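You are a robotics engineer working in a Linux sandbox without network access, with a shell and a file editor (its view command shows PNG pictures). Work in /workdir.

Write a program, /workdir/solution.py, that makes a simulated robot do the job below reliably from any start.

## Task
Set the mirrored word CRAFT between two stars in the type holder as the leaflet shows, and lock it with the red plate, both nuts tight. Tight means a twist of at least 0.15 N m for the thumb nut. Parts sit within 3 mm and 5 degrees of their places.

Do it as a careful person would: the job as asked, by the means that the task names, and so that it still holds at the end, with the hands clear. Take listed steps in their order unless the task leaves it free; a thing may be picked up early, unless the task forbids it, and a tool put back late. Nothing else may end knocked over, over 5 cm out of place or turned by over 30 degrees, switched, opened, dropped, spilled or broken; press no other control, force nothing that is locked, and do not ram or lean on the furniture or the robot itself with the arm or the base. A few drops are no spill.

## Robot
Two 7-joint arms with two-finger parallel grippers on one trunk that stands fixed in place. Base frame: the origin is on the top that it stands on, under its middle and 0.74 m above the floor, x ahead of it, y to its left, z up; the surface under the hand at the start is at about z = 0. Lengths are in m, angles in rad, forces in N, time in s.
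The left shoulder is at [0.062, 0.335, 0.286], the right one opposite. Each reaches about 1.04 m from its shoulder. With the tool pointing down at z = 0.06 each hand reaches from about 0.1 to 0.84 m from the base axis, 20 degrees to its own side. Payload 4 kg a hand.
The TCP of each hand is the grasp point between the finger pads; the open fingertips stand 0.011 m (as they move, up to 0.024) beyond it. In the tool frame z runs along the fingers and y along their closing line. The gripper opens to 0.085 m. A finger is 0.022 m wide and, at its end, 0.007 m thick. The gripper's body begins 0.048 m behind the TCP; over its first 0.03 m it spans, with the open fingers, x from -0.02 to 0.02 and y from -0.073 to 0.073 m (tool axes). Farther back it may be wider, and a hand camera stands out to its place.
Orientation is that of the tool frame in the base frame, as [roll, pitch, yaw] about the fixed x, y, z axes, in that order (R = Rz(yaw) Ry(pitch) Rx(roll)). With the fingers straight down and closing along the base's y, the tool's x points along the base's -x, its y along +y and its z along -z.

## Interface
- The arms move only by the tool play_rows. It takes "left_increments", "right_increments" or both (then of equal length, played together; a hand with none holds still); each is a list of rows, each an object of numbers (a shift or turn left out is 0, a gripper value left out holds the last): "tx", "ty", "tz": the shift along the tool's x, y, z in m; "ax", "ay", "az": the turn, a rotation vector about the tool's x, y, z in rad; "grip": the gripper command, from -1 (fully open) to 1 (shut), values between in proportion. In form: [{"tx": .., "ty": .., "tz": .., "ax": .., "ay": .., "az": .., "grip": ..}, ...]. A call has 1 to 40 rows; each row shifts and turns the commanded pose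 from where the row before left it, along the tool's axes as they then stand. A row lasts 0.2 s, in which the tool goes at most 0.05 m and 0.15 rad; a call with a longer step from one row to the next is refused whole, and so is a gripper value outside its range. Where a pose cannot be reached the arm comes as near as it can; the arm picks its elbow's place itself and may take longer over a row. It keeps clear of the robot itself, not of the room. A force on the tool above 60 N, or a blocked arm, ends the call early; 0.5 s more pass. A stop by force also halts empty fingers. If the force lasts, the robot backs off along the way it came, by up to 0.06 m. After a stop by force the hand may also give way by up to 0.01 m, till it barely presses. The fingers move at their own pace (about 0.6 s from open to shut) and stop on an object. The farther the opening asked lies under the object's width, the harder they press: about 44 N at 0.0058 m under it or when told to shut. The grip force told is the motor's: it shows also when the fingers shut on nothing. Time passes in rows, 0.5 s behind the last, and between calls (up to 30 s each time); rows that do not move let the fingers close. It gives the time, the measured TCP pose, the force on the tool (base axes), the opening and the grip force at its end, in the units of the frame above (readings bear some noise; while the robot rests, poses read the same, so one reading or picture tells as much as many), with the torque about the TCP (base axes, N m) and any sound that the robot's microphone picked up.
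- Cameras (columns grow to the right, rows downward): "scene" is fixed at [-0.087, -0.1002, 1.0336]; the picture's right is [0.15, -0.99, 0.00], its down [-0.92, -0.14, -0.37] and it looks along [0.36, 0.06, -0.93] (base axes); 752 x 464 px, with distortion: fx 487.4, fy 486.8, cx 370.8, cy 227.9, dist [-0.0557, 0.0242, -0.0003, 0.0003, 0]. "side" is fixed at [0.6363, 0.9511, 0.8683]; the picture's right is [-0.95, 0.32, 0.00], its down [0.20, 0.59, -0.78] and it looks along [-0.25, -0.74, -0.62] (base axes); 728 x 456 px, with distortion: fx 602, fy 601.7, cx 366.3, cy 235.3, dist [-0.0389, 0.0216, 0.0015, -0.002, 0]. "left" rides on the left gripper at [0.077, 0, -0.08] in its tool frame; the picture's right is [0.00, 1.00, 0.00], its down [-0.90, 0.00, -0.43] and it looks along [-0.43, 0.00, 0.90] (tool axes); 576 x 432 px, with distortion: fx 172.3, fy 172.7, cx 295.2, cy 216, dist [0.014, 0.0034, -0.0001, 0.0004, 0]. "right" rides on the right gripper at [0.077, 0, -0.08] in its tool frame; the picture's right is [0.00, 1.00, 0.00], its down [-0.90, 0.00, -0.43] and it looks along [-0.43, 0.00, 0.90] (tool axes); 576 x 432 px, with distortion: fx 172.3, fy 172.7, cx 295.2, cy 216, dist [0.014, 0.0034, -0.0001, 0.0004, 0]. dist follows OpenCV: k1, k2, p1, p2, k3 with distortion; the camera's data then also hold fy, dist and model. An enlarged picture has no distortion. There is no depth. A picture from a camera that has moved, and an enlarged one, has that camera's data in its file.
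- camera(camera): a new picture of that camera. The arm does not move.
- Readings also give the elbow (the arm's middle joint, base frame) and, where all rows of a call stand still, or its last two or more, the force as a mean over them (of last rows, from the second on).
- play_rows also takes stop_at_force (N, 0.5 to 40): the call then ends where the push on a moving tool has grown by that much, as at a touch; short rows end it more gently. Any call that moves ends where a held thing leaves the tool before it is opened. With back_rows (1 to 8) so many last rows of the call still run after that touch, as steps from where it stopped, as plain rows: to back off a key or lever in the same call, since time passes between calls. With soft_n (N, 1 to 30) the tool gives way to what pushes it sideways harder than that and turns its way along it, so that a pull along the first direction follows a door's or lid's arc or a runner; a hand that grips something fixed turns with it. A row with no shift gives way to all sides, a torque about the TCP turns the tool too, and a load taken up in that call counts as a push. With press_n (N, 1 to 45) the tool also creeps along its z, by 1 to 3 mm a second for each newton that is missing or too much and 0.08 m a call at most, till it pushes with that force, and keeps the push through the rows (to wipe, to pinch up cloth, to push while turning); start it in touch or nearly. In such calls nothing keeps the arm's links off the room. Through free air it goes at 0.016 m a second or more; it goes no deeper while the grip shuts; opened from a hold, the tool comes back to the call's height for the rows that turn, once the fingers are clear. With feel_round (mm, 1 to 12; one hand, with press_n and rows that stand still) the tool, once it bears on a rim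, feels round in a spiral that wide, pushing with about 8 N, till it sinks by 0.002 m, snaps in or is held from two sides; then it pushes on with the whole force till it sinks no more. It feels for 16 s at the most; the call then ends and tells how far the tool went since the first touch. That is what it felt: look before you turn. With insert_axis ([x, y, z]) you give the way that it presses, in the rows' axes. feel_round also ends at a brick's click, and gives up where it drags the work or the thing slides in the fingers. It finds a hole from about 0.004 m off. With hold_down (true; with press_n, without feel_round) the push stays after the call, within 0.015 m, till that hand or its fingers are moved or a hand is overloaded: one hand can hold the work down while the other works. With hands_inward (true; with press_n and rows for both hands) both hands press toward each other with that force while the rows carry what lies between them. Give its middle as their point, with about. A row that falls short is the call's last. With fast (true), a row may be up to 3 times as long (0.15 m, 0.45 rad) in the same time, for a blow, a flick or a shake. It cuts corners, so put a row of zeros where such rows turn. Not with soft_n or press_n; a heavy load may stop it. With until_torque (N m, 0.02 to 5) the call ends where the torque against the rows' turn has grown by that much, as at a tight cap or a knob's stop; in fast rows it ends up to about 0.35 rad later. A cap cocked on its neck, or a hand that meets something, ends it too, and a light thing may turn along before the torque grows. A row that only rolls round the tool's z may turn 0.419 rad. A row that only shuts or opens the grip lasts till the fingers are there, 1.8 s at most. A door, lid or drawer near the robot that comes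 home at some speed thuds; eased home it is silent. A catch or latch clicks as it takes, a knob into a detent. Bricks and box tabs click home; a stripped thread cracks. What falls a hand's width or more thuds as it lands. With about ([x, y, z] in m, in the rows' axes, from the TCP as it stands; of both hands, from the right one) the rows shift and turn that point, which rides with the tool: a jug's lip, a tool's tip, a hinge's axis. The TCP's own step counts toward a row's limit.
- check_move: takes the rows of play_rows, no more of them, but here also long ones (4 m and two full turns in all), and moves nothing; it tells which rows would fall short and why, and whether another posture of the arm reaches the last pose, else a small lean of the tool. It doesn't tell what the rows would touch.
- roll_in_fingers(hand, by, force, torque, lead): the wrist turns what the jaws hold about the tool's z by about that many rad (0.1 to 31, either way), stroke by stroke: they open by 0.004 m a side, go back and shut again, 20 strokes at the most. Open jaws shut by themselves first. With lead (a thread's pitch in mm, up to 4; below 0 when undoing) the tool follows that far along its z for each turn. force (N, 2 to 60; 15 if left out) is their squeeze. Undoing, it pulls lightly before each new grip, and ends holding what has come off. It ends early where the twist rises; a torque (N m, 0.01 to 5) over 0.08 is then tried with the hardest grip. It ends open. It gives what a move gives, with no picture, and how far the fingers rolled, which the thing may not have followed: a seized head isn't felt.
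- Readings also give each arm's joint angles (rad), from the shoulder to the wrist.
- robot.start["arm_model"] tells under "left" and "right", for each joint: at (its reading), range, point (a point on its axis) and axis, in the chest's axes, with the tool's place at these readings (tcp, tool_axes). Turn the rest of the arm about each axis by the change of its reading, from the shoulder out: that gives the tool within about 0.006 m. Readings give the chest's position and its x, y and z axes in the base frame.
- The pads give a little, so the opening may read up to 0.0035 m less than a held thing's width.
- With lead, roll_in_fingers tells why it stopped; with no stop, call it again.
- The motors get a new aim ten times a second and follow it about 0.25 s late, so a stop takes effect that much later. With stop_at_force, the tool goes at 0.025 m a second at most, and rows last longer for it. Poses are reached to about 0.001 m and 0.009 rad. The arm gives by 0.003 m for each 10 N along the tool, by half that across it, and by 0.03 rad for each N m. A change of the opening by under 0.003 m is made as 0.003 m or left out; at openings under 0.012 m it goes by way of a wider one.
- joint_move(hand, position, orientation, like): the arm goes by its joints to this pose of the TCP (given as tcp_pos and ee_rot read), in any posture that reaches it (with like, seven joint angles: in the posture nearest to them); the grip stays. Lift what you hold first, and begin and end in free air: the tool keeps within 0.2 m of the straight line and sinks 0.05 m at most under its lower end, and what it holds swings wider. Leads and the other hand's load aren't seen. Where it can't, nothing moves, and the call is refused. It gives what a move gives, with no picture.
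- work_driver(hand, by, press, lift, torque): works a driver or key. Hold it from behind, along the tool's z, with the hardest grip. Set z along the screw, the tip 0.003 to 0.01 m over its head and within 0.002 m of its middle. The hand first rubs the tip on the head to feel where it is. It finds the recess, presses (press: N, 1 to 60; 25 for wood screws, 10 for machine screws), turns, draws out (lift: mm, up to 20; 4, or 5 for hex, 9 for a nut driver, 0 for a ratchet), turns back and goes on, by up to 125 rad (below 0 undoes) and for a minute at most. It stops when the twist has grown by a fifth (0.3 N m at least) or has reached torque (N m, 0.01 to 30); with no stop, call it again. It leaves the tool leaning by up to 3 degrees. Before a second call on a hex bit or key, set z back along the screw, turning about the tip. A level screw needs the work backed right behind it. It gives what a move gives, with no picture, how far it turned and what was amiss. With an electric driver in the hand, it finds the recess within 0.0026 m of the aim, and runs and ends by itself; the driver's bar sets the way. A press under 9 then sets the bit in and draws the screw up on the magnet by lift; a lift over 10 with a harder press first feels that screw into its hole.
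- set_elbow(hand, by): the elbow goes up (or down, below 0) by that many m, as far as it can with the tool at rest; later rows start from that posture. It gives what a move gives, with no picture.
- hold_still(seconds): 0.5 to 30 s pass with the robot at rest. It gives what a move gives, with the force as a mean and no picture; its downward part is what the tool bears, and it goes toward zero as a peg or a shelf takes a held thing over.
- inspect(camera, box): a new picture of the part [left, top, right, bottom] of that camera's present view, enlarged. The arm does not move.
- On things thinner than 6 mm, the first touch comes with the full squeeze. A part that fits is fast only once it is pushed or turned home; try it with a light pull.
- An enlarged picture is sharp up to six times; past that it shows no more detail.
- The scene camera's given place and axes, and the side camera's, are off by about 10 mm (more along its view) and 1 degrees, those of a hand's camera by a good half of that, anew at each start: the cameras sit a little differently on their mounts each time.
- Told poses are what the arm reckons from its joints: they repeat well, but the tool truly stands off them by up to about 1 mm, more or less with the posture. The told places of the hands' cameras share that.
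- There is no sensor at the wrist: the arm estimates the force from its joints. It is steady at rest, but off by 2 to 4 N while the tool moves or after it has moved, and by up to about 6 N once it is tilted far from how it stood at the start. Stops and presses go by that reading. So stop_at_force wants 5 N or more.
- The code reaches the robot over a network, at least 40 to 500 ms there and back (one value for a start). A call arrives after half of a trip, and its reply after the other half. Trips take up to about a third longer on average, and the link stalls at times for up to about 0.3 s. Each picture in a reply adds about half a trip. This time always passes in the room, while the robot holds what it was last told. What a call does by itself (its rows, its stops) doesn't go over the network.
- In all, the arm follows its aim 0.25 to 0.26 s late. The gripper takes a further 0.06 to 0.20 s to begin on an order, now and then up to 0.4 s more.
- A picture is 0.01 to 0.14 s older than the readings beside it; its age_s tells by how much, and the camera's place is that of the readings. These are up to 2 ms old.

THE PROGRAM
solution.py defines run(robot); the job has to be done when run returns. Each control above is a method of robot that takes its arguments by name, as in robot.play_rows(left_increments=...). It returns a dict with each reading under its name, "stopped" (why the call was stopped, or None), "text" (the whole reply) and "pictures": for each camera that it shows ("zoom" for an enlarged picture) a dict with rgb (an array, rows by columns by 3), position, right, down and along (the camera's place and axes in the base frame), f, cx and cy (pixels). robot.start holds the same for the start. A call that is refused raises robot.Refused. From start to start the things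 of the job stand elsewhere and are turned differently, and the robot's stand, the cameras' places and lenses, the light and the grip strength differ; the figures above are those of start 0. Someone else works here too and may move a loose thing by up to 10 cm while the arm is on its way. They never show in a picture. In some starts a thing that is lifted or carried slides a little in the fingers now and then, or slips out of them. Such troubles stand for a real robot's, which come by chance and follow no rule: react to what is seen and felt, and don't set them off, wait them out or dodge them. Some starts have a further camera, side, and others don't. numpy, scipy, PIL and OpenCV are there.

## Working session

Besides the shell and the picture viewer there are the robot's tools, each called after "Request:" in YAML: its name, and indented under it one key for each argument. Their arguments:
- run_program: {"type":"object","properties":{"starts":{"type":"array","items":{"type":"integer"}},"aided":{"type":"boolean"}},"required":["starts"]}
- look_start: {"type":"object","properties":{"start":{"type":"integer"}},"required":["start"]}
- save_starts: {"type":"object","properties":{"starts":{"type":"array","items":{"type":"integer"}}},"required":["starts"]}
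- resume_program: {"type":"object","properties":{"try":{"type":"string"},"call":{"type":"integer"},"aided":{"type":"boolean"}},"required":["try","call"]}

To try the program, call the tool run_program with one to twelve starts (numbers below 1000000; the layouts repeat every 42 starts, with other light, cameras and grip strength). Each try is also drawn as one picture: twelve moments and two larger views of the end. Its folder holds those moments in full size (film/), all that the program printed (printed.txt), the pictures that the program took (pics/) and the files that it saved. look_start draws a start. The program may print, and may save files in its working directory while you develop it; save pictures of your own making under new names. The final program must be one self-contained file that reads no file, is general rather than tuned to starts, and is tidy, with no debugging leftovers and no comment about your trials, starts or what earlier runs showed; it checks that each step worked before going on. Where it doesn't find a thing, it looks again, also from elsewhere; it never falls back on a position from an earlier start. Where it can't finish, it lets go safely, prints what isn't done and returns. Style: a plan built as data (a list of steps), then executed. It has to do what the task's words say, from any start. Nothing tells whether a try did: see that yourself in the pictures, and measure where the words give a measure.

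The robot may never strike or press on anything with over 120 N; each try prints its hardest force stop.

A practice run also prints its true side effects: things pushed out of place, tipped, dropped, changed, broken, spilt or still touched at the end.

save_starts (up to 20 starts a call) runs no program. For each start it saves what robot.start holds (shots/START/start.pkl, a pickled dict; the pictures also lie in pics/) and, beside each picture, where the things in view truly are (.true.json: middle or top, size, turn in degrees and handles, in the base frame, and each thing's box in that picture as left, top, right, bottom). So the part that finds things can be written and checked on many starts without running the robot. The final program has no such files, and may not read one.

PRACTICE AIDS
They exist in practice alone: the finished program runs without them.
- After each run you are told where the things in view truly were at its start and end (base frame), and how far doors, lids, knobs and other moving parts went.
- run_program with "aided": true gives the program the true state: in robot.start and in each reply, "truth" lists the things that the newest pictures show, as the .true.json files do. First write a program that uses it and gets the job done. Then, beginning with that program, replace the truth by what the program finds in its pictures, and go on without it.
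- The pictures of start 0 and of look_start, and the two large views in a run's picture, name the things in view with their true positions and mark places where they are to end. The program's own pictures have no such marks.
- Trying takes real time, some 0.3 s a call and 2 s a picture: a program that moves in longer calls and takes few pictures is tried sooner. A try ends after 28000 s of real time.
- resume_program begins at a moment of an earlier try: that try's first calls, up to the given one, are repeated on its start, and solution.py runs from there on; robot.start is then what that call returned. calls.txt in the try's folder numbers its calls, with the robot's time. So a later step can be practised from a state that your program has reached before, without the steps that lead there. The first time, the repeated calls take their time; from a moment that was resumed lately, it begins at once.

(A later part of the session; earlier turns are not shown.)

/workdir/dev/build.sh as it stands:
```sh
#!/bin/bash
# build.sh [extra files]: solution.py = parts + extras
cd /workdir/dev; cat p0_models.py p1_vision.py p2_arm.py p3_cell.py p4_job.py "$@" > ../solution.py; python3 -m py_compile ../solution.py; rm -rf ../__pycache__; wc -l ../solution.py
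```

```bash
cd /workdir; mkdir -p dev/bak/053; cp dev/p[0-4]_*.py dev/bak/053/; dev/build.sh; cp solution.py dev/bak/053/solution.py; grep -n -B14 -A8 "did not get where" runs/053_start3059/dbg.txt | cut -c1-260
```

```text
2153 ../solution.py
529-[501 125 654.5] choose C (257.8 -11.5 0.0|69.6) left final True q [ 0.39 -1.04  0.04  2.26  0.   -0.  ] goal (37.5 0.0 12.0|-0.0) 
530-[504 125 662.7] travel right (283.8 -612.0 200.0|-51.6) err [0.48 -0.92 0.10|3.6 -0.0 -1.0] j [-0.73  0.25  0.21  1.95 -0.07  0.95  0.08] (4.2s)
531-[505 125 664.0] grip 34.0 -> 33.9 
532-[508 125 669.7] travel left (258.7 -9.2 85.9|69.6) err [-0.31 -1.12 -0.37|-0.6 5.0 1.2] j [ 1.43  0.56  0.55  2.01 -0.44  0.69 -1.82] (3.4s)
533-[510 126 670.9]   supports [0.91, 0.57]
534-[510 126 670.9] recognise C (257.6 -11.8 0.0|69.4) 
535-[511 126 673.2] straight None (258.4 -9.5 59.9|69.4) err [0.65 -0.81 0.33|-0.4 -2.0 -3.9] F [0.0, 0.5, 1.1] 
536-[512 126 674.0] straight None (258.4 -9.5 59.9|69.4) err [0.62 -0.59 -0.17|-1.6 -2.0 -1.9] F [0.0, 0.4, 1.2] 
537-[513 126 676.0] straight None (258.4 -9.5 35.9|69.4) err [0.20 -0.01 -0.07|-0.4 -2.0 -1.9] F [-1.2, 0.3, 0.4] 
538-[514 126 677.3] grip 0.0 -> 22.0 
539-[515 126 679.5] STOP stopped in row 6 (left hand): the held thing left the tool; the commanded pose is now the measured one
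540-[515 126 679.5] >> Setback in 'set block 6, C': the C slipped out of the fingers
541-[515 126 679.5] STEP 104 at call 515
542-[517 126 680.4] STOP stopped in row 1 (left hand): the held thing left the tool; the commanded pose is now the measured one
543:[517 126 680.4] >> Setback in 'find the parts': the left arm did not get where it was sent
544-[517 126 680.4] STEP 105 at call 517
545-[519 126 685.5] travel left (240.3 63.2 200.0|-77.3) err [-0.71 0.44 0.50|1.6 3.0 -1.0] j [ 0.95  0.17 -0.02  2.06  0.    0.91  0.37] (3.1s)
546-[521 127 686.6] find_leaflet 0.16 (513.6 146.9 0.0|-131.7) 
547-[521 127 686.6] patches C (263.4 9.0 0.0|-0.0) 
548-[523 127 690.6] travel left (349.7 64.2 125.0|-45.8) err [-0.63 0.96 0.70|1.6 -2.0 5.0] j [ 0.86  0.44  0.16  1.96 -0.1   0.74  0.16] 
549-[527 128 694.4] travel left (282.7 188.2 125.0|-48.9) err [0.66 0.34 0.50|-0.6 2.0 -4.8] j [ 0.7   0.22  0.16  2.35 -0.06  0.58  0.36] 
550-[531 129 699.7] travel left (266.9 153.2 125.0|-162.7) err [-0.40 -0.85 0.50|1.6 -4.0 -0.8] j [ 0.45  0.25 -0.3   2.31  0.14  0.59  1.98] 
551-[535 130 704.5] travel left (98.5 81.8 125.0|-71.1) err [-0.17 0.03 0.20|7.6 -2.0 -0.6] j [ 1.37  0.2  -0.06  2.37  0.03  0.58 -0.21] 
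```

```bash
cd /workdir; cat dev/p0_models.py dev/p1_vision.py
```

```text
"""Set the mirrored word CRAFT between two stars in the type holder and lock it with plate and nuts.

The job is the list of steps in PLAN at the end of this file.  Things are found by matching their
look in the pictures, and are then measured by fitting their edges in enlarged hand-camera pictures.
Poses are 4 x 4 matrices in the base frame; lengths are in m, except in the models, which are in mm.
"""
from collections import Counter
from copy import copy
from dataclasses import dataclass, field, replace
from itertools import chain, islice, product
from operator import itemgetter
from typing import Callable

import cv2
import numpy as np
from scipy.spatial.transform import Rotation

MM = 0.001
WORD = "*CRAFT*"
first = itemgetter(0)


# ---------------------------------------------------------------- poses

def shift(x=0.0, y=0.0, z=0.0):
    pose = np.eye(4)
    pose[:3, 3] = x, y, z
    return pose


def turn(x=0.0, y=0.0, z=0.0):
    pose = np.eye(4)
    pose[:3, :3] = Rotation.from_rotvec([x, y, z]).as_matrix()
    return pose


def nudge(step):
    """The pose given by three shifts and a rotation vector."""
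    return shift(*step[:3]) @ turn(*step[3:6])


def step_between(a, b):
    """The shifts and the rotation vector, in a's axes, that lead from a to b."""
    change = inverse(a) @ b
    return np.r_[change[:3, 3], Rotation.from_matrix(change[:3, :3]).as_rotvec()]


def inverse(pose):
    return np.linalg.inv(pose)


def carry(pose, points):
    return np.asarray(points) @ pose[:3, :3].T + pose[:3, 3]


def heading(pose):
    """The turn of a pose about the vertical, read from its y axis, which a tilt leaves level."""
    return np.arctan2(-pose[0, 1], pose[1, 1])


def raised(pose, by):
    return shift(z=by) @ pose


def upright(pose, z):
    """The pose laid flat at height z."""
    return shift(pose[0, 3], pose[1, 3], z) @ turn(z=heading(pose))


def tilt(pose):
    return np.arccos(np.clip(pose[2, 2], -1, 1))


def apart(a, b):
    """The level distance between two poses."""
    return np.hypot(*(a[:2, 3] - b[:2, 3]))


def near(a, b, length, angle):
    step = step_between(a, b)
    return np.linalg.norm(step[:3]) < length and np.linalg.norm(step[3:]) < angle


def wrap(angle):
    return (angle + np.pi) % (2 * np.pi) - np.pi


CUBE_TURNS = np.array([turn(*vector) for vector in Rotation.create_group("O").as_rotvec()])


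# ---------------------------------------------------------------- what the things are like (mm)

TABLE, BROWN, GOLD, RED = (186, 176, 154), (90, 64, 22), (215, 180, 85), (145, 35, 27)
STEEL, SHADE, WOOD, BLACK = (168, 165, 158), (135, 133, 128), (128, 92, 68), (36, 36, 38)
LIGHTNESS, REDNESS, YELLOWNESS = np.array([(0.33, 0.34, 0.33), (2, -2, 0), (1, 1, -2)])     # of log R, G and B
PLAIN = (LIGHTNESS, REDNESS, YELLOWNESS)
GREYISH = (0.05 * LIGHTNESS, 0.1 * REDNESS, YELLOWNESS)     # steel is as light as its glare, but never yellow
WOODY = (0.3 * LIGHTNESS, REDNESS, 0.3 * YELLOWNESS)        # the handle is redder than any shadow
GILT = (0.5 * LIGHTNESS, 0.2 * REDNESS, LIGHTNESS + 0.7 * YELLOWNESS)      # gold stands out from brown and table
BRASSY = (-1, 10, -10, 0.5)             # weights of log R, G and B and an offset: above 0 for that colour
REDDISH = (6, -6, 0, -3.7)
DARK = (-8, 0, 3, 22.5)
ALWAYS, FACING, AVERTED = 0, 1, -1      # when an edge shows, by how the face under it is turned to the camera

GLYPHS = {      # outlines as they stand mirrored on the blocks, holes after the outer line
    "*": [[(r * np.sin(k * np.pi / 5), r * np.cos(k * np.pi / 5)) for k, r in enumerate((6.63, 2.99) * 5)]],
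    "C": [[(-1.23, 8.98), (-4.1, 7.97), (-6.16, 6.1), (-3.82, 3.5), (-2.29, 4.91), (-0.82, 5.4), (0.67, 5.24),
           (2.03, 4.44), (3.18, 2.95), (3.8, 1.03), (3.8, -1.03), (3.18, -2.95), (2.03, -4.44), (0.67, -5.24),
           (-0.82, -5.4), (-2.29, -4.91), (-3.82, -3.5), (-6.16, -6.1), (-4.1, -7.97), (-1.23, -8.98),
           (1.78, -8.66), (4.39, -7.14), (6.33, -4.65), (7.33, -1.6), (7.33, 1.6), (6.33, 4.65), (4.39, 7.14),
           (1.78, 8.66)]],
    "R": [[(7.93, 9.11), (-0.92, 9.0), (-2.31, 8.83), (-3.62, 8.41), (-4.82, 7.72), (-5.86, 6.76), (-6.58, 5.62),
           (-7.0, 4.29), (-7.03, 2.86), (-6.64, 1.49), (-5.92, 0.33), (-4.85, -0.72), (-3.05, -1.69),
           (-7.87, -9.11), (-3.71, -9.11), (0.95, -1.97), (4.41, -1.97), (4.41, -9.11), (7.93, -9.11)],
          [(-3.5, 3.82), (-3.17, 4.45), (-2.55, 4.99), (-1.48, 5.45), (4.41, 5.45), (4.41, 1.55), (-1.47, 1.55),
           (-2.66, 2.07), (-3.21, 2.64), (-3.47, 3.14)]],
    "A": [[(-2.06, 9.08), (-9.39, -9.08), (-5.6, -9.08), (-4.1, -5.35), (4.1, -5.35), (5.6, -9.08), (9.39, -9.08),
           (2.06, 9.08)], [(0, 4.87), (2.7, -1.85), (-2.7, -1.85)]],
    "F": [[(-7.05, 9.03), (-7.05, 5.5), (3.34, 5.5), (3.34, 1.36), (-3.88, 1.36), (-3.88, -2.15), (3.34, -2.15),
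           (3.34, -9.03), (6.85, -9.03), (6.85, 9.03)]],
    "T": [[(-7.6, 9.05), (-7.6, 5.5), (-1.78, 5.5), (-1.78, -9.05), (1.78, -9.05), (1.78, 5.5), (7.6, 5.5),
           (7.6, 9.05)]],
    "K": [[(-8.75, 9.08), (2.19, 0), (-8.75, -9.08), (-3.28, -9.08), (4.74, -2.4), (4.74, -9.08), (8.23, -9.08),
           (8.23, 9.08), (4.74, 9.08), (4.74, 2.4), (-3.28, 9.08)]],
    "L": [[(6.06, 9.05), (2.57, 9.05), (2.57, -5.49), (-6.1, -5.49), (-6.1, -9.05), (6.06, -9.05)]],
}
BLOCK_WIDTH = {"*": 16, "C": 19, "R": 20, "A": 22, "F": 17, "T": 18, "K": 21, "L": 15}
BLOCK_BODY, BLOCK_FOOT, FOOT_TOP, BODY_TOP, GLYPH_TOP = 22, 30, 8, 26.7, 28
RELIEF = GLYPH_TOP - BODY_TOP
ROUNDING = 1.05         # the radius of a block's edges
HOLDER_WIDTH, HOLDER_TOP, SLOT_LENGTH, SLOT_WIDTH, SLOT_FLOOR = 56, 20, 132, 31.4, 12
SLOT_ROOM = 130         # the length that the slot has below its mouth
STUD_X, STUD_TOP, THREAD_TOP, PITCH = 102, 38, 32, 1.0
PLATE_WIDTH, PLATE_THICK, WINDOW_WIDTH, REST_TOP, PLATE_TOP = 44, 6, 23.5, 12, 26
NUT_WIDTH, NUT_HOLE, NUT_TOP = 24, 6.6, 12
LEAFLET_SLOPE = np.radians(60)


def rectangle(length, width, x=0, y=0):
    return np.array([(-1, -1), (1, -1), (1, 1), (-1, 1)]) * (length / 2, width / 2) + (x, y)


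def circle(diameter, x=0, y=0, corners=20):
    angles = np.arange(corners) * 2 * np.pi / corners
    return np.c_[np.cos(angles), np.sin(angles)] * diameter / 2 + (x, y)


def stroke(start, end, width):
    start, end = np.array(start, float), np.array(end, float)
    side = (end - start)[::-1] * (-1, 1) * width / 2 / np.linalg.norm(end - start)
    return np.array([start - side, end - side, end + side, start + side])


def rim(corners, z, contrast=(0, 0, 0), shows=ALWAYS, piece=3.0, hole=False, radius=0.0, doubt=0.0):
    """Cut an outline into pieces, a row each: middle, half span, outward normal, contrast, shows, radius, doubt.

    The contrast is the colour of the material less that of what lies beside it, or zero if that varies.
    A rounded edge is given by its axis and its radius.  The doubt is how far above or below z the edge
    may seem to lie, depending on how the face under it is lit.
    """
    corners = np.array(corners, float)
    following = np.roll(corners, -1, 0)
    clockwise = np.sum(corners[:, 0] * following[:, 1] - corners[:, 1] * following[:, 0]) < 0
    outward = -1 if clockwise != hole else 1
    contrast = np.array(contrast) / max(np.linalg.norm(contrast), 1)
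    rows = []
    for a, b in zip(corners, following):
        length = np.linalg.norm(b - a)
        count = max(1, round(length / piece))
        normal = outward * np.array([b[1] - a[1], a[0] - b[0], 0]) / length
        for k in range(count):
            middle, span = a + (b - a) * (k + 0.5) / count, (b - a) * 0.35 / count
            rows.append([*np.r_[middle, z, span, 0] * MM, *normal, *contrast, shows, radius * MM, doubt * MM])
    return np.array(rows)


def moved(edges, pose):
    """Pieces of edge, given in the frame in which their thing has this pose."""
    axes = pose[:3, :3].T
    return np.c_[carry(pose, edges[:, :3]), edges[:, 3:6] @ axes, edges[:, 6:9] @ axes, edges[:, 9:]]


@dataclass
class Solid:
    """A box with rounded edges: the pose of its middle, the half sizes of its core, the radius round that."""
    pose: np.ndarray
    half: np.ndarray
    radius: float = 0.0

    def at(self, pose):
        return Solid(pose @ self.pose, self.half, self.radius)

    def corners(self):
        return carry(self.pose, np.array(list(product((-1, 1), repeat=3))) * (self.half + self.radius))

    def surface(self, spacing):
        """Points that cover the faces of the box."""
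        grid = np.array(list(product(*(np.linspace(-1, 1, int(2 * half / spacing) + 2) for half in self.half))))
        return carry(self.pose, grid[np.abs(grid).max(1) == 1] * self.half)

    def distance(self, points):
        beyond = np.abs((points - self.pose[:3, 3]) @ self.pose[:3, :3]) - self.half
        return np.linalg.norm(np.maximum(beyond, 0), axis=-1) + np.minimum(beyond.max(-1), 0) - self.radius


def cuboid(xs, ys, zs, radius=0):
    """The solid that spans these ranges (mm)."""
    low, high = np.array([xs, ys, zs], float).T * MM
    return Solid(shift(*(low + high) / 2), np.abs(high - low) / 2 - radius * MM, radius * MM)


def frame_parts(outer, inner, height):
    """The four bars (mm) round a window."""
    (length, width), (x, y) = np.divide(outer, 2), np.divide(inner, 2)
    return [bar for side in (-1, 1) for bar in (cuboid((-length, length), (side * y, side * width), (0, height)),
                                                cuboid((side * x, side * length), (-width, width), (0, height)))]


@dataclass(eq=False)
class Model:
    """A kind of thing, in a frame at the middle of its underside."""
    name: str
    window: tuple           # middle x, height, length and width of the plane patch in which its look is given
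    paint: list             # layers of (outlines, colour) on the table's colour
    solids: list = field(default_factory=list)
    edges: np.ndarray = None
    repeat: float = 2 * np.pi       # the turn after which it looks the same again
    slope: float = 0.0
    mix: tuple = PLAIN              # the tones by which it is told
    tint: tuple = None              # the colour that it has from every side
    parts: list = None              # the boxes that make up its shape, where the solids are too rough for that

    def shape(self):
        return self.parts or self.solids

    def middle(self):
        return self.solids[0].pose

    def radius(self):
        return np.linalg.norm(self.solids[0].half)

    def turned_over(self, pose):
        return pose @ self.middle() @ turn(x=np.pi) @ inverse(self.middle())


def block_model(glyph):
    width = BLOCK_WIDTH[glyph]
    dark = np.subtract(BROWN, TABLE)
    edges = [rim(line, GLYPH_TOP - doubt, np.subtract(GOLD, BROWN), shows, hole=k > 0, doubt=doubt)
             for k, line in enumerate(GLYPHS[glyph]) for shows, doubt in ((AVERTED, 0), (FACING, RELIEF / 2))]
    edges += [rim(rectangle(width - 2 * ROUNDING, depth - 2 * ROUNDING), z, dark, shows, 5, radius=ROUNDING)
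              for depth, z, shows in ((BLOCK_BODY, BODY_TOP - ROUNDING, AVERTED), (BLOCK_FOOT, ROUNDING, FACING))]
    across = (-width / 2, width / 2)
    return Model(glyph, (0, GLYPH_TOP, width - 2, BLOCK_BODY - 2),
                 [([rectangle(width + 1, BLOCK_FOOT)], BROWN), (GLYPHS[glyph], GOLD)],
                 [cuboid(across, (-BLOCK_BODY / 2, BLOCK_BODY / 2), (0, GLYPH_TOP)),
                  cuboid(across, (-BLOCK_FOOT / 2, BLOCK_FOOT / 2), (0, FOOT_TOP))],
                 np.vstack(edges), mix=GILT, tint=BRASSY)


BLOCKS = {glyph: block_model(glyph) for glyph in GLYPHS}
SPOT = Model(
    "small thing", (0, 18, 48, 48), [([circle(29)], BROWN), ([circle(14)], (140, 108, 48))],
    [cuboid((-15, 15), (-15, 15), (0, 30))], repeat=0)
HOLDER = Model(
    "holder", (60, HOLDER_TOP, 384, 84),
    [([rectangle(248, 68), rectangle(126, 30, 184)], (160, 153, 136)), ([rectangle(236, 56)], STEEL),
     ([rectangle(36, 6, 135)], STEEL), ([rectangle(SLOT_LENGTH, SLOT_WIDTH)], SHADE),
     ([rectangle(SLOT_LENGTH - 4, SLOT_WIDTH - 4)], STEEL), ([rectangle(92, 20, 193)], WOOD)],
    [cuboid((-118, 118), (-28, 28), (0, HOLDER_TOP)), cuboid((118, 241), (-11, 11), (0, 22)),
     *(cuboid((x - 3, x + 3), (-3, 3), (0, STUD_TOP)) for x in (-STUD_X, STUD_X))],
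    np.vstack([rim(rectangle(235.6, 55.9), HOLDER_TOP, piece=8),
               rim(rectangle(SLOT_LENGTH, SLOT_WIDTH), HOLDER_TOP, (1, 1, 1), FACING, 8, hole=True)]),
    mix=GREYISH,
    parts=[cuboid((-118, 118), (-28, 28), (0, SLOT_FLOOR)), cuboid((118, 241), (-10, 10), (0, 20)),
           *frame_parts((236, 56), (SLOT_LENGTH, SLOT_WIDTH), HOLDER_TOP)])
HANDLE = Model("handle", (196, 11, 104, 44), HOLDER.paint, mix=WOODY)       # in the holder's frame
PLATE_LINES = [rectangle(232, PLATE_WIDTH), rectangle(SLOT_LENGTH, WINDOW_WIDTH)]
PLATE = Model(
    "plate", (0, PLATE_THICK, 260, 72), [(PLATE_LINES, RED)],
    [cuboid((-116, 116), (-PLATE_WIDTH / 2, PLATE_WIDTH / 2), (0, PLATE_THICK))],
    np.vstack([rim(line, z, (1, -2, -1), shows, 8, hole=k > 0) for k, line in enumerate(PLATE_LINES)
               for z, shows in ((PLATE_THICK, AVERTED), (0, FACING))]),
    repeat=np.pi, tint=REDDISH, parts=frame_parts((232, PLATE_WIDTH), (SLOT_LENGTH, WINDOW_WIDTH), PLATE_THICK))
REST = Model(
    "plate rest", (0, REST_TOP, 184, 64), [],
    [cuboid((-92, 92), (-10, 10), (0, REST_TOP)),
     *(cuboid((x - 7, x + 7), (-32, 32), (0, REST_TOP)) for x in (-85, 85))])
NUT = Model(
    "nut", (0, 6, 44, 44), [([circle(27)], BLACK)], [cuboid((-12, 12), (-12, 12), (0, NUT_TOP))],
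    np.vstack([rim(circle(NUT_WIDTH), NUT_TOP, (-1, -1, -1), AVERTED, 4),
               rim(circle(NUT_WIDTH), 0, (-1, -1, -1), FACING, 4),
               rim(circle(NUT_HOLE, corners=10), NUT_TOP, (1, 1, 1), hole=True)]),
    repeat=0, tint=DARK,
    parts=[cuboid((-11.6, 11.6), (-4.8, 4.8), (0, NUT_TOP)).at(turn(z=k * np.pi / 4)) for k in range(4)])
SMALL = (SPOT, NUT, *BLOCKS.values())
LEAFLET = Model(
    "leaflet", (0, 132, 412, 292),
    [([rectangle(430, 310)], (215, 210, 198)),
     ([stroke((-196, 134), (8, 134), 17), stroke((70, -22), (198, -22), 13), stroke((-38, 113), (64, 113), 10),
       stroke((-194, 46), (-113, 31), 21)], (140, 137, 128)),
     ([stroke((-49, 38), (50, 20), 23), stroke((75, 39), (157, 25), 16), stroke((165, 24), (197, 20), 8),
       stroke((-106, -106), (-75, -111), 8)], (172, 166, 150)),
     ([stroke((-195, -90), (-115, -104), 22)], (170, 135, 118)),
     ([stroke((77, 54), (156, 41), 14), stroke((-26, 38), (27, 32), 9)], (150, 70, 65)),
     ([stroke((-60, -74), (20, -88), 20), stroke((73, -88), (155, -88), 19)], (95, 52, 44)),
     ([stroke((-105, 29), (-74, 25), 8), stroke((-26, 49), (28, 41), 13), stroke((29, -91), (60, -94), 8),
       stroke((163, -88), (197, -88), 8)], (80, 62, 44)),
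     ([rectangle(9, 20, x, y) for x, y in ((-194, 105), (-58, 104), (76, 105), (-194, -26))], (85, 83, 78)),
     ([circle(24, -83, -27)], (52, 52, 50))],
    [Solid(shift(z=0.132) @ turn(x=LEAFLET_SLOPE), np.array([0.21, 0.153, 0.004])),
< truncated lines 312-385 >
...ow surely each pixel has the model's colour, from -1 to 1, but at most 0 on the explained solids."""
        votes = np.clip(cv2.GaussianBlur(tones(self.rgb, model.tint[:3]), (0, 0), 0.7) + model.tint[3], -1, 1)
        votes[(self.rgb.max(2) > 245) & (model.tint is BRASSY)] = 0      # glare bleaches the gold
        return np.minimum(votes * self.clear, self.without(explained).clear)

    def smoothed(self, model, size, point):
        """The picture's tones with no detail finer than the given size at that point."""
        pixels = size * self.focus[0] / np.linalg.norm(point - self.pose[:3, 3])
        return cv2.GaussianBlur(tones(self.rgb, model.mix), (0, 0), max(0.4 * pixels, 0.3))


def tones(rgb, mix):
    """Mixtures of the colours on a log scale, so that exposure and colour cast only add a constant."""
    return np.log(np.asarray(rgb, np.float32) + 15) @ np.float32(mix).T


def pattern(model, cell):
    """The model's look in tones, on a grid of the given cell size."""
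    middle, _, length, width = model.window
    size = np.round(np.array([length, width]) * MM / cell).astype(int)
    canvas = np.full((size[1] * 4, size[0] * 4, 3), TABLE, np.uint8)
    for outlines, colour in model.paint:
        lines = [(np.array(line) - (middle, 0)) * 4 * MM / cell + size * 2 - 0.5 for line in outlines]
        cv2.fillPoly(canvas, [np.round(line * 16).astype(np.int32) for line in lines], colour, cv2.LINE_AA, 4)
    blurred = cv2.GaussianBlur(tones(canvas, model.mix), (0, 0), 1.5)
    look = cv2.resize(blurred, tuple(size), interpolation=cv2.INTER_AREA)
    return look - look.mean((0, 1))


def likeness(view, image, model, look, pose, reach, cell):
    """How like the model the picture is (at most 1) when it is shifted from the pose by up to reach.

    Gives a grid of scores and the grid of the places that they are for.
    """
    middle = pose @ shift(model.window[0] * MM, 0, model.window[1] * MM)
    plane = middle @ turn(x=model.slope)
    counts = look.shape[1::-1] + 2 * np.ceil(np.ones(2) * reach / cell).astype(int)
    along, across = ((np.arange(n) - (n - 1) / 2) * cell for n in counts)
    grid = plane[:3, 3] + along[None, :, None] * plane[:3, 0] + across[:, None, None] * plane[:3, 1]
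    patch, seen = view.read(image, view.pixels(grid))
    seen = seen.astype(np.float32)
    patch = (patch - patch.mean((0, 1))) * seen[..., None]
    rows, columns = look.shape[:2]

    def window_sums(values):
        table = cv2.integral(values, sdepth=cv2.CV_64F)
        return table[rows:, columns:] - table[rows:, :-columns] - table[:-rows, columns:] + table[:-rows, :-columns]

    def weighed_by(weights):
        return cv2.matchTemplate(seen, np.ascontiguousarray(weights), cv2.TM_CCORR)

    count = np.maximum(window_sums(seen), 1)
    patch_sum, look_sum = window_sums(patch), np.dstack([weighed_by(look[..., k]) for k in range(3)])
    common = cv2.matchTemplate(patch, look, cv2.TM_CCORR) - (patch_sum * look_sum).sum(-1) / count
    patch_spread = window_sums((patch * patch).sum(-1)) - (patch_sum * patch_sum).sum(-1) / count
    look_spread = weighed_by((look * look).sum(-1)) - (look_sum * look_sum).sum(-1) / count
    scores = 2 * common / (patch_spread + np.maximum(look_spread, 0.7 * (look * look).sum()))
    scores *= np.minimum(count / (0.8 * rows * columns), 1)
    places = (grid[:len(scores), :scores.shape[1]] + grid[rows - 1:, columns - 1:]) / 2
    if model.slope:
        rays = places - view.pose[:3, 3]
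        places = places + rays * (middle[2, 3] - places[..., 2:]) / np.minimum(rays[..., 2:], -0.001)
    return scores, places - middle[:3, 3] + pose[:3, 3]


def best_match(view, model, poses, reach, cell):
    """The score and the pose that suit the picture best when the model is shifted from any of the poses."""
    image, look = view.smoothed(model, cell, poses[len(poses) // 2][:3, 3]), pattern(model, cell)
    best = (-1.0, poses[0])
    for pose in poses:
        scores, places = likeness(view, image, model, look, pose, reach, cell)
        top = np.unravel_index(scores.argmax(), scores.shape)
        if scores[top] > best[0]:
            best = (scores[top], shift(*places[top] - pose[:3, 3]) @ pose)
    return best


def turned(pose, span, step):
    """The pose turned about its z in steps, over the given span in all."""
    count = max(1, round(span / step))
    return [pose @ turn(z=(k - count // 2) * step) for k in range(count)]


def search(view, model, guess, reach, cell, span=None):
    """Match in a coarse and a fine pass; span limits the turns that are tried round that of the guess."""
    step = min(np.radians(10), 6 * cell / (model.window[2] * MM))
    _, pose = best_match(view, model, turned(guess, span or model.repeat, step), reach, cell)
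    return best_match(view, model, turned(pose, 1.75 * step if model.repeat else 0, step / 4), 3 * cell, cell / 2)


def spots(view, model, middle, reach, least):
    """The poses of all the places that look like a small round model, the best first."""
    cell = 0.003
    image = view.smoothed(model, cell, middle[:3, 3])
    scores, places = likeness(view, image, model, pattern(model, cell), middle, reach, cell)
    peaks = (scores >= cv2.dilate(scores, np.ones((13, 13), np.uint8))) & (scores > least)
    return [shift(*place) for place in places[peaks][np.argsort(-scores[peaks])]]


@dataclass
class Marks:
    """Where pieces of a model's edges were seen in a view."""
    view: View
    sought: np.ndarray      # the pieces that should have shown
    found: np.ndarray       # those that did
    pixels: np.ndarray
    normals: np.ndarray     # in the picture, scaled from pixels to m, and shorter where the edge is in doubt

    def misses(self, pose, camera=None):
        return ((self.view.pixels(carry(pose, self.found[:, :3]), camera) - self.pixels) * self.normals).sum(1)


def find_edges(view, edges, pose, span):
    """Seek each visible piece of edge within span of where the pose puts it."""
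    middles, halves, outward = np.hsplit(moved(edges, pose)[:, :9], 3)
    facing = ((view.pose[:3, 3] - middles) * outward).sum(1)
    starts, ends = view.pixels(middles - halves), view.pixels(middles + halves)
    centres, lines = (starts + ends) / 2, ends - starts
    normals = lines[:, ::-1] * (-1, 1) / np.maximum(np.linalg.norm(lines, axis=1, keepdims=True), 1e-6)
    normals *= np.sign(((view.pixels(middles + outward * MM) - centres) * normals).sum(1, keepdims=True))
    scale = view.focus[0] / np.maximum(view.depth(middles), 0.01)
    offsets = np.linspace(-1, 1, 41)
    extent = np.maximum(span * scale, 3.0)
    outlines = centres + normals * (edges[:, 13] * scale)[:, None]
    grid = (outlines[:, None, None] + lines[:, None, None] * np.linspace(-0.5, 0.5, 15)[None, None, :, None]
            + (normals * extent[:, None])[:, None, None] * offsets[None, :, None, None])
    colours, seen = view.read(cv2.GaussianBlur(view.rgb, (0, 0), 0.9), grid.reshape(len(edges), -1, 2))
    sought = seen.all(1) & (facing * edges[:, 12] >= 0)
    profiles = colours.reshape(len(edges), len(offsets), -1, 3).mean(2)
    fall = -np.gradient(profiles, axis=1) / (extent[:, None, None] * (offsets[1] - offsets[0]))
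    any_contrast = np.hypot(fall.mean(2), 2 * (fall[..., 0] - fall[..., 2]))
    strength = np.where(edges[:, 9:12].any(1)[:, None], (fall * edges[:, None, 9:12]).sum(2), any_contrast)
    peaks = (strength[:, 1:-1] >= strength[:, :-2]) & (strength[:, 1:-1] > strength[:, 2:])
    merit = np.where(peaks, strength[:, 1:-1] * (1 - 0.5 * offsets[1:-1] ** 2), 0)
    rows, top = np.arange(len(edges)), merit.argmax(1) + 1
    before, peak, after = (strength[rows, top + k] for k in (-1, 0, 1))
    between = (after - before) / np.maximum(4 * peak - 2 * before - 2 * after, 1e-6)
    offset = offsets[top] + (offsets[1] - offsets[0]) * between
    good = sought & (merit.max(1) > max(0.8, 0.12 * np.median(merit.max(1))))
    pixels = centres + normals * (offset * extent)[:, None]
    scale *= np.hypot(1, edges[:, 14] * facing / np.linalg.norm(view.pose[:3, 3] - middles, axis=1) / 0.0001)
    return Marks(view, edges[sought], edges[good], pixels[good], (normals / scale[:, None])[good])


def least_misses(misses, spread, tolerance, change):
    """Robust least squares: improve the change, of about the given spread, that is to make the misses vanish."""
    slopes = np.array([(misses(change + probe * 0.01) - misses(change - probe * 0.01)) * 50
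                       for probe in np.diag(spread)]).T
    scaled = change / np.maximum(spread, 1e-9)
    for _ in range(8):
        errors = misses(scaled * spread)
        weighted = slopes.T / (tolerance ** 2 + errors ** 2)
        scaled -= np.linalg.solve(weighted @ slopes + np.eye(len(spread)), weighted @ errors + scaled)
    return scaled * spread


def agreement(marks, misses):
    """The share of the edges that lie within a pixel, or 0.3 mm, of where they should: the lesser of x and y."""
    close = [m.found[np.abs(miss) < np.maximum(np.linalg.norm(m.normals, axis=1), 0.0003)]
             for m, miss in zip(marks, misses)]
    agreeing, sought = ((np.vstack(pieces)[:, 6:8] ** 2).sum(0) for pieces in (close, [m.sought for m in marks]))
    return min(agreeing / np.maximum(sought, 5))


def fit(views, edges, pose, spread, span=0.002):
    """Refine a pose by its edges.  Gives the pose, the share of the edges that agree, and the marks."""
    prior, change = pose, np.zeros(6)
    for span in (span, span / 2, 0.0006):
        marks = [find_edges(view, edges, pose, span) for view in views]
        change = least_misses(lambda step: np.concatenate([m.misses(prior @ nudge(step)) for m in marks]),
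                              np.array(spread), span / 4, change)
        pose = prior @ nudge(change)
    return pose, agreement(marks, [m.misses(pose) for m in marks]), marks


def patches(view, model, explained):
    """The places of the patches that have the model's colour and about its size."""
    _, _, stats, centres = cv2.connectedComponentsWithStats(np.uint8(view.tinted(model, explained) > 0.7))
    points = view.ground(centres[1:], 0.015)
    areas = stats[1:, cv2.CC_STAT_AREA] * (view.depth(points) / view.focus[0] / model.radius()) ** 2
    return [shift(*point[:2]) for point in points[(areas > 0.12) & (areas < 8)]]


def crossings(poses, solid, eyes, rays):
    """How far along each ray it enters and leaves the solid, for each pose; the other way round where it misses."""
    poses = np.float32(poses @ solid.pose)
    axes = poses[:, :3, :3].transpose(0, 2, 1)
    slopes = 1 / (axes @ rays + 1e-12)
    middles, spans = axes @ (poses[:, :3, 3:] - eyes) * slopes, np.float32(solid.half)[:, None] * np.abs(slopes)
    return (middles - spans).max(1), (middles + spans).min(1)


def sightlines(view, model, place, explained):
    """Eyes, rays and votes, a column each, for pixels on and round what has the model's colour near the place."""
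    votes = view.tinted(model, explained)
    scale = view.focus[0] / view.depth(place[:3, 3])
    offsets = np.dstack(np.indices(votes.shape)[::-1]) - view.pixels(raised(place, 0.015)[:3, 3])
    core = np.uint8((votes > 0.7) & (np.linalg.norm(offsets, axis=2) < (1.5 * model.radius() + 0.02) * scale))
    core = cv2.morphologyEx(core, cv2.MORPH_OPEN, np.ones((int(0.002 * scale) + 1,) * 2, np.uint8))
    chosen = np.argwhere((cv2.distanceTransform(1 - core, cv2.DIST_L2, 3) < 0.008 * scale) & (votes != 0))
    chosen = np.random.default_rng(0).permutation(chosen)[:500]
    eyes = np.tile(view.pose[:3, 3], (len(chosen), 1))
    return np.float32(np.c_[eyes, view.rays(chosen[:, ::-1]), votes[tuple(chosen.T)]]).T


def meeting_point(lines, guess):
    """The point nearest to lines, each given by a point and a direction; the guess settles what they leave open."""
    across = [np.eye(3) - np.outer(line[3:], line[3:]) / (line[3:] @ line[3:]) for line in lines]
    pull = sum(a @ line[:3] for a, line in zip(across, lines))
    return np.linalg.solve(sum(across) + 0.1 * np.eye(3), pull + 0.1 * guess)


def fit_silhouette(views, model, place, explained, solids):
    """The pose, however tilted, in which the model best covers its colour in the views, and how well (at most 1).

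    The solids are what is known to be round it: they hide it, and it cannot reach into them.
    """
    bundles = [sightlines(view, model, place, explained) for view in views]
    eyes, rays, (votes,) = np.vsplit(np.hstack(bundles), (3, 6))
    if (votes > 0.7).sum() < 100:
        return place, 0.0
    ends = np.full(len(votes), 9, np.float32)
    for solid in solids:
        (enter,), (leave,) = crossings(np.eye(4)[None], solid, eyes, rays)
        ends = np.where(enter < leave, np.minimum(ends, enter), ends)
    shape = [solid.at(inverse(model.middle())) for solid in model.shape()]
    corners = np.vstack([solid.corners() for solid in shape])

    def merit(poses, blur):
        chords = np.max([np.minimum(leave, ends) - enter
                         for enter, leave in (crossings(poses, solid, eyes, rays) for solid in shape)], axis=0)
        points = corners @ poses[:, :3, :3].transpose(0, 2, 1) + poses[:, None, :3, 3]
        sunk = np.max([-solid.distance(points) - 0.001 for solid in solids], axis=0).clip(0).mean(1)
        return np.clip(0.5 + chords / np.float32(blur), 0, 1) @ votes / votes.clip(0).sum() - 100 * sunk

    def anneal(poses, rounds, size):
        """The poses, each improved by random steps of about that size, the best first."""
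        merits = merit(poses, 2 * size + 0.002)
        for _ in range(rounds):
            steps = random.normal(size=(len(poses), 6)) * random.uniform(0, 1.5 * size, (len(poses), 1))
            changes = np.tile(np.eye(4), (len(poses), 1, 1))
            changes[:, :3, 3] = steps[:, :3]
            changes[:, :3, :3] = Rotation.from_rotvec(steps[:, 3:] / levers).as_matrix()
            tried = merit(poses @ changes, 2 * size + 0.002)
            poses, merits = np.where((tried > merits)[:, None, None], poses @ changes, poses), np.maximum(tried, merits)
        return poses[np.argsort(-merits)]

    random, half = np.random.default_rng(0), model.solids[0].half
    levers = np.sqrt(half @ half - half ** 2) / 1.5
    lines = [bundle[:6, bundle[6] > 0.7].mean(1) for bundle in bundles if bundle[6].max(initial=0) > 0.7]
    middle = meeting_point(lines, raised(place, 0.015)[:3, 3])
    poses = np.array([pose @ side for pose in turned(shift(*middle), np.pi / 2, np.pi / 12) for side in CUBE_TURNS])
    poses = anneal(anneal(poses, 16, 0.004)[:48], 40, 0.002)
    for _ in range(2):      # a box looks much alike however it is turned over, so each way is tried
        poses = anneal(np.vstack([poses[:8], poses[0] @ CUBE_TURNS]), 60, 0.0012)
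    pose = anneal(poses[:6], 80, 0.0004)[0]
    score = merit(pose[None], 0.003)[0]
    if not model.repeat:
        pose = pose @ turn(z=np.arctan2(pose[2, 1], pose[2, 0]))
    return pose @ inverse(model.middle()), score
```

```bash
cd /workdir; cat dev/p2_arm.py
```

```text
# ---------------------------------------------------------------- moving

DOWN = turn(x=np.pi)
UPPER_ARM, FOREARM, WRIST_TO_TCP = 0.4208, 0.3143, 0.3095
FULL_OPENING = 0.085
CAMERA = shift(0.077, 0, -0.0814) @ turn(y=np.radians(-25.5)) @ turn(z=np.pi / 2)      # in the tool frame
POLE = [*(cuboid((-46, 46), (-19, 19), (0, 80)).at(turn(z=k * np.pi / 4)) for k in range(4)),
        cuboid((-125, 76), (-28, 28), (80, 110)), cuboid((-50, 14), (-22, 22), (80, 760))]
TRUNK = [*POLE, cuboid((-130, 70), (-130, 130), (700, 900))]
TABLE_TOP = cuboid((-2000, 2000), (-2000, 2000), (-100, 0))


class Setback(Exception):
    """Something did not go as planned; the step may be tried afresh."""


def tool_pose(x, y, z, yaw, lean=0.0):
    """The fingers pointing down, the camera's side heading along yaw and raised by lean."""
    return shift(x, y, z) @ turn(z=yaw) @ turn(y=-lean) @ DOWN


def fingertip(opening):
    """How far the fingertips stand beyond the TCP."""
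    return np.sqrt(0.0573 ** 2 - (opening / 2 - 0.0054) ** 2) - 0.0331


def rod(start, end, radius):
    along = end - start
    pose = shift(*(start + end) / 2)
    pose[:3, :3] = Rotation.align_vectors([along], [(0, 0, 1)])[0].as_matrix()
    return Solid(pose, np.array([0, 0, np.linalg.norm(along) / 2]), radius)


def gripper_solids(opening):
    """The parts of the gripper that its own camera sees, in the tool frame."""
    inner, tip = opening / 2 / MM, fingertip(opening) / MM
    solids = [cuboid((-22, 22), (-40, 40), (-85, -55))]
    for side in (-1, 1):
        solids += [cuboid((-12, 12), (side * inner, side * (inner + 16)), (tip - 42, tip + 1)),
                   cuboid((-21, 21), (side * min(inner, 10 + inner / 2), side * (inner + 36)), (-85, tip - 37))]
    return solids


def hand_balls(opening):
    """Balls (x, y, z, radius) that cover fingers, gripper, camera and wrist, in the tool frame."""
    inner, tip = opening / 2 / MM, fingertip(opening) / MM
    balls = [(0, 0, -80, 44), (0, 0, -120, 44), (77, 0, -85, 27), (-45, 0, -95, 24), (55, 0, -135, 40),
             (0, 0, -170, 46), (0, 0, -215, 46), (0, 0, -260, 46), (0, 0, -310, 56)]
    for side in (-1, 1):
        balls += [(x, side * (inner + 4), tip - 4, 4.5) for x in (-7, 0, 7)]
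        balls += [(0, side * (inner + 7), tip - 22, 12), (0, side * (inner + 12), tip - 52, 22)]
    return np.array(balls) * MM


def load_balls(solid):
    """Balls that cover a solid, in rows along its length."""
    radius = solid.half.min()
    ranges = [np.linspace(radius - half, half - radius, int(np.ceil(half / 0.012))) for half in solid.half]
    centres = carry(solid.pose, list(product(*ranges)))
    return np.c_[centres, np.full(len(centres), radius)]


class Arm:
    """One arm with its gripper and camera.

    Ways are planned in postures: the wrist's distance and bearing from the shoulder, the height of
    the TCP, the tool's turn from that bearing, its lean, and the slope of its closing line.
    """

    def __init__(self, cell, side):
        self.cell, self.side = cell, side
        self.outward = 1 if side == "left" else -1
        self.shoulder = np.array([0.06, 0.33 * self.outward, 0.286])
        self.column = rod(self.shoulder * (1, 1, 0), self.shoulder, 0.05)
        self.correction = np.eye(4)     # from the told pose of the camera to its true one
        self.calibrated = False
        self.aim = self.pose            # the commanded pose, which the tool follows in coarse steps
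        self.at_rest = True             # whether it has stopped creeping after its last move
        self.load = None                # the thing in the fingers
        self.hold = None                # its pose in the tool frame
        self.mishaps = []               # poses that it failed to get to

    def reading(self, name):
        return self.cell.readings[f"{self.side}_{name}"]

    @property
    def pose(self):
        pose = shift(*self.reading("tcp_pos"))
        pose[:3, :3] = Rotation.from_euler("xyz", self.reading("ee_rot")).as_matrix()
        return pose

    @property
    def opening(self):
        return self.reading("grip_width")

    def solids(self, posture=None):
        """The arm as it stands, or would stand in a posture."""
        pose, elbow = self.pose, np.array(self.reading("elbow"))
        if posture is not None:
            (pose,), (elbow,), _ = self.chain(posture[None])
        wrist, palm, eye = carry(pose, [(0, 0, -WRIST_TO_TCP), (0, 0, -0.05), (0.065, 0, -0.1)])
        return [self.column, rod(self.shoulder, elbow, 0.06), rod(elbow, wrist, 0.055), rod(wrist, palm, 0.05),
                rod(palm, eye, 0.045), cuboid((-22, 22), (-75, 75), (-80, 24)).at(pose)]

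    # -- reckoning

    def posture(self, pose):
        out = carry(pose, (0, 0, -WRIST_TO_TCP))[:2] - self.shoulder[:2]
        bearing = np.arctan2(out[1], out[0])
        return np.array([np.hypot(*out), bearing, pose[2, 3], wrap(heading(pose @ DOWN) - bearing),
                         np.arctan2(pose[2, 0], -pose[2, 2]), -np.arcsin(pose[2, 1])])

    def chain(self, postures):
        """Tool poses, elbows and wrists for rows of postures, with the elbow up."""
        radius, bearing, height, spin, lean, slope = postures.T
        poses = np.tile(np.eye(4), (len(postures), 1, 1))
        poses[:, :3, :3] = Rotation.from_euler("ZXY", np.c_[bearing + spin, slope, -lean]).as_matrix() @ DOWN[:3, :3]
        out, up = np.c_[np.cos(bearing), np.sin(bearing), 0 * bearing], np.array([0, 0, 1])
        rise = height - WRIST_TO_TCP * poses[:, 2, 2] - self.shoulder[2]
        wrists = self.shoulder + out * radius[:, None] + up * rise[:, None]
        poses[:, :3, 3] = wrists + WRIST_TO_TCP * poses[:, :3, 2]
        span = np.hypot(radius, rise)
        bend = (UPPER_ARM ** 2 + span ** 2 - FOREARM ** 2) / (2 * UPPER_ARM * span)
        pitch = (np.arctan2(rise, radius) + np.arccos(np.clip(bend, -1, 1)))[:, None]
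        return poses, self.shoulder + UPPER_ARM * (out * np.cos(pitch) + up * np.sin(pitch)), wrists

    def pose_at(self, posture):
        return self.chain(np.array([posture]))[0][0]

    def slack(self, postures, solids, balls):
        """For each posture: what is left of the arm's limits, and its distance from each solid."""
        poses, elbows, wrists = self.chain(postures)
        span = np.linalg.norm(wrists - self.shoulder, axis=1)
        forearm = np.einsum("nij,ni->nj", poses[:, :3, :3], wrists - elbows) / FOREARM     # in the tool frame
        roll = wrap(np.arctan2(forearm[:, 1], -forearm[:, 0] + 1e-9) - np.pi + postures[:, 3]) - postures[:, 3]
        elbow_out = ((elbows - self.shoulder) * (wrists - self.shoulder))[:, :2].sum(1) / postures[:, 0]
        limits = np.c_[span - 0.255, 0.727 - span, forearm[:, 2] + 0.37, (0.98 - forearm[:, 2]) * 0.5,
                       (2.75 - np.abs(roll)) * 0.1, (2.6 - np.abs(postures[:, 1])) * 0.1, elbow_out - 0.06]
        hand = np.einsum("nij,bj->nbi", poses[:, :3, :3], balls[:, :3]) + poses[:, None, :3, 3]
        links = [elbows + share * (end - elbows) for end in (wrists, self.shoulder) for share in (0.15, 0.4, 0.65)]
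        centres, radii = np.hstack([hand, np.stack(links, 1)]), np.r_[balls[:, 3], [0.05] * len(links)]
        return limits, np.array([(solid.distance(centres) - radii).min(1) for solid in solids]).T

    def balls(self, opening, load=None, hold=None):
        carried = [load_balls(load.model.solids[0].at(hold))] if load else []
        return np.vstack([hand_balls(opening), *carried])

    def strain(self, poses, obstacles, balls):
        """How awkward the worst of these poses is for the arm; infinite if one is out of the question."""
        solids, berths = zip(*obstacles)
        limits, gaps = self.slack(np.array([self.posture(pose) for pose in poses]), solids, balls)
        room = (gaps / berths).min()
        failures = sum(any(near(mishap, pose, 0.03, 0.2) for pose in poses) for mishap in self.mishaps)
        if limits.min() < 0 or room < 0.25 or failures > 1:
            return np.inf
        return 2 * max(0, 1 - room) + np.maximum(0, 1 - limits.min(0) / 0.06).sum() + 3 * failures

    def failure(self, goal, what):
        """The setback to raise when a goal is not got to; such poses are shunned from then on."""
        self.mishaps.append(goal)
        return Setback(f"the {self.side} arm {what}")

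    def ways(self, goal):
        """Free ways to the goal, the shortest first, each as finely spaced postures."""
        start, end = self.posture(self.pose), self.posture(goal)
        roll = self.reading("joint angles")[6] * self.outward
        start[3] = wrap(start[3] + roll) - roll
        solids, berths = zip(*self.cell.obstacles(self), (TABLE_TOP, 0.02))
        balls = self.balls(self.opening, self.load, self.hold)
        wanted = np.r_[np.zeros(7), berths]
        allowed = np.minimum(wanted, np.hstack(self.slack(np.array([start, end]), solids, balls)).min(0)) - 0.001
        low, high = np.minimum(start, end), np.maximum(start, end)
        low, high = low - (0.15, 0.4, 0, 0.8, 0.1, 0), high + (0.15, 0.4, 0.3, 0.8, 0.1, 0)
        random = np.random.default_rng(0)
        routes = [np.array([start, *random.uniform(low, high, (stops, 6)), end]) for stops in [0] + [1, 2] * 400]
        lengths = [np.linalg.norm(np.diff(route, axis=0) * (1, 0.5, 2, 0.12, 0.3, 0.3), axis=1) for route in routes]
        for route, legs in sorted(zip(routes, lengths), key=lambda pair: pair[1].sum()):
            way = np.vstack([np.linspace(a, b, int(leg / 0.012) + 2) for a, b, leg in zip(route, route[1:], legs)])
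            if (np.hstack(self.slack(way, solids, balls)) >= allowed).all():
                yield way

    # -- moving

    def rows(self, poses):
        """The rows that lead through the poses."""
        steps = (step_between(a, b) for a, b in zip([self.aim, *poses], poses))
        return [dict(zip(("tx", "ty", "tz", "ax", "ay", "az"), map(float, step))) for step in steps]

    def call(self, control, aim=None, **arguments):
        """Use a control of the robot that is to end at the aim, and notice if the load has gone."""
        try:
            reply = getattr(self.cell.robot, control)(**arguments)
        except self.cell.robot.Refused as refusal:
            raise Setback(f"the robot refused {control}: {refusal}") from refusal
        self.cell.readings.update(reply)
        self.at_rest = control == "hold_still"
        miss = np.ones(6) if aim is None or reply["stopped"] else step_between(aim, self.pose)
        self.aim = aim @ nudge(0.3 * miss) if (np.abs(miss) < (0.004,) * 3 + (0.03,) * 3).all() else self.pose
        if self.load:
            self.load.pose = self.pose @ self.hold
            if self.opening < 0.003 or "left the tool" in (reply["stopped"] or ""):
                lost, self.load = self.load, None
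                self.cell.lose(lost)
                raise Setback(f"the {lost.model.name} slipped out of the fingers")
        return reply

    def elbows(self):
        """Where the elbow is, which swings sideways as the tool turns, and where it would be at its highest."""
        return np.array([self.reading("elbow"), self.chain(self.posture(self.pose)[None])[1][0]])

    def elbow_room(self):
        """What room each of the two elbows has before the wall and the leaflet."""
        solids = self.cell.walls() + solids_of(self.cell.all(LEAFLET))
        return np.min([solid.distance(self.elbows()) for solid in solids] + [np.ones(2)], axis=0) - 0.07

    def lift_elbow(self):
        self.call("set_elbow", self.aim, hand=self.side, by=0.3)

    def play(self, poses, **options):
        """Go through poses that are a row apart, as many a call as the elbow has room for.  Tells what stopped it."""
        while poses:
            room, room_above = self.elbow_room()
            if room < min(0.07, room_above - 0.025):
                self.lift_elbow()
            steps = np.array([step_between(a, b) for a, b in zip([self.aim, *poses], poses[:40])])
            swings = np.cumsum(np.linalg.norm(steps.reshape(-1, 2, 3), axis=2) @ (0.7, 0.15))
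            count = max(np.searchsorted(swings, max(self.elbow_room()[0], 0.04)), 1)
            rows = {f"{self.side}_increments": self.rows(poses[:count])}
            if stopped := self.call("play_rows", poses[count - 1], **rows, **options)["stopped"]:
                return stopped
            poses = poses[count:]
        return None

    def paced(self, way, goal):
        """Poses along a way, a row apart."""
        poses = self.chain(way)[0]
        shifts = np.linalg.norm(np.diff(poses[:, :3, 3], axis=0), axis=1)
        turns = np.linalg.norm(np.diff(np.c_[way[:, 1] + way[:, 3], way[:, 4:]], axis=0), axis=1)
        effort = np.r_[0, np.cumsum(np.maximum(shifts / (0.022 if self.load else 0.045), turns / 0.125) + 1e-6)]
        marks = np.linspace(0, effort[-1], int(effort[-1]) + 2)[1:-1]
        postures = np.array([np.interp(marks, effort, column) for column in way.T]).T
        return [*(self.chain(postures)[0] if len(marks) else []), goal]

    def travel(self, goal):
        """Go to the goal through free air."""
        if np.linalg.norm(np.subtract(*self.elbows())) > 0.07 + 0.15 * abs(self.posture(self.pose)[3]):
            self.lift_elbow()
        for way in islice(self.ways(goal), 4):
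            poses = self.paced(way, goal)
            sample = poses[::-max(2, len(poses) // 39 + 1)][::-1]
            reply = self.cell.robot.check_move(**{f"{self.side}_increments": self.rows(sample)})
            if "fall short" not in reply["text"]:
                if self.play(poses) or not near(self.pose, goal, 0.01, 0.06):
                    raise self.failure(goal, "did not get where it was sent")
                return
        raise self.failure(goal, "finds no free way")

    def straight(self, goal, pace=0.015, **options):
        """Go to the goal in a straight line, pace m a row; tells whether it was stopped."""
        start, step = self.aim, step_between(self.aim, goal)
        count = int(max(np.linalg.norm(step[:3]) / pace, np.linalg.norm(step[3:]) / 0.1)) + 1
        stopped = self.play([start @ nudge(step * (k + 1) / count) for k in range(count)], **options)
        if not stopped and not near(self.pose, goal, 0.005, 0.06):
            raise self.failure(goal, "falls short")
        return stopped

    def untwist(self):
        """If the shoulder is turned over, where its first joint soon runs out, bring it to its usual side."""
        if self.reading("joint angles")[1] < 0:
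            posture = np.r_[0.4, self.posture(self.pose)[1:3], 0, 0, 0]
            goal = self.pose_at(posture)
            self.call("joint_move", goal, hand=self.side, position=goal[:3, 3].tolist(),
                      orientation=Rotation.from_matrix(goal[:3, :3]).as_euler("xyz").tolist(),
                      like=[-self.outward * float(posture[1]), 0.3, 0, 1.55, 0, 1.3, 0])

    def settle(self, goal, tolerance):
        """Close in on the goal till it is met within the tolerances for the six parts of a step."""
        for _ in range(4):
            if (np.abs(step_between(self.pose, goal)) < tolerance).all():
                return
            self.straight(goal)

    def grip(self, opening):
        command = float(np.clip(1 - 2 * opening / FULL_OPENING, -1, 1))
        self.call("play_rows", self.aim, **{f"{self.side}_increments": [{"grip": command}]})

    # -- looking

    def look(self, points=None, past_load=True):
        """A view from the hand, enlarged on the points if any are given; None if they are out of its sight."""
        if not self.at_rest:
            self.call("hold_still", self.aim, seconds=0.5)
        if points is None:
            picture = self.cell.robot.camera(camera=self.side)["pictures"][self.side]
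        else:
            lens = View(self.cell.robot.start["pictures"][self.side])
            size = np.array(lens.rgb.shape[1::-1])
            pixels = lens.pixels(points, self.pose @ CAMERA @ self.correction)
            low, high = np.clip(pixels.min(0), 0, size), np.clip(pixels.max(0), 0, size)
            if (high - low).min() < 2:
                return None
            box = np.ceil(size * max(1 / 6, *(high - low) / size))
            corner = np.clip(np.round((low + high - box) / 2), 0, size - box)
            picture = self.cell.robot.inspect(camera=self.side, box=[int(n) for n in (*corner, *corner + box)])
            picture = picture["pictures"]["zoom"]
        view = View(picture, self.correction).without(self.load.solids() if self.load and past_load else [])
        return view.without(replace(solid, radius=0.001 if self.calibrated else 0.003).at(view.told @ inverse(CAMERA))
                            for solid in gripper_solids(self.opening))
```

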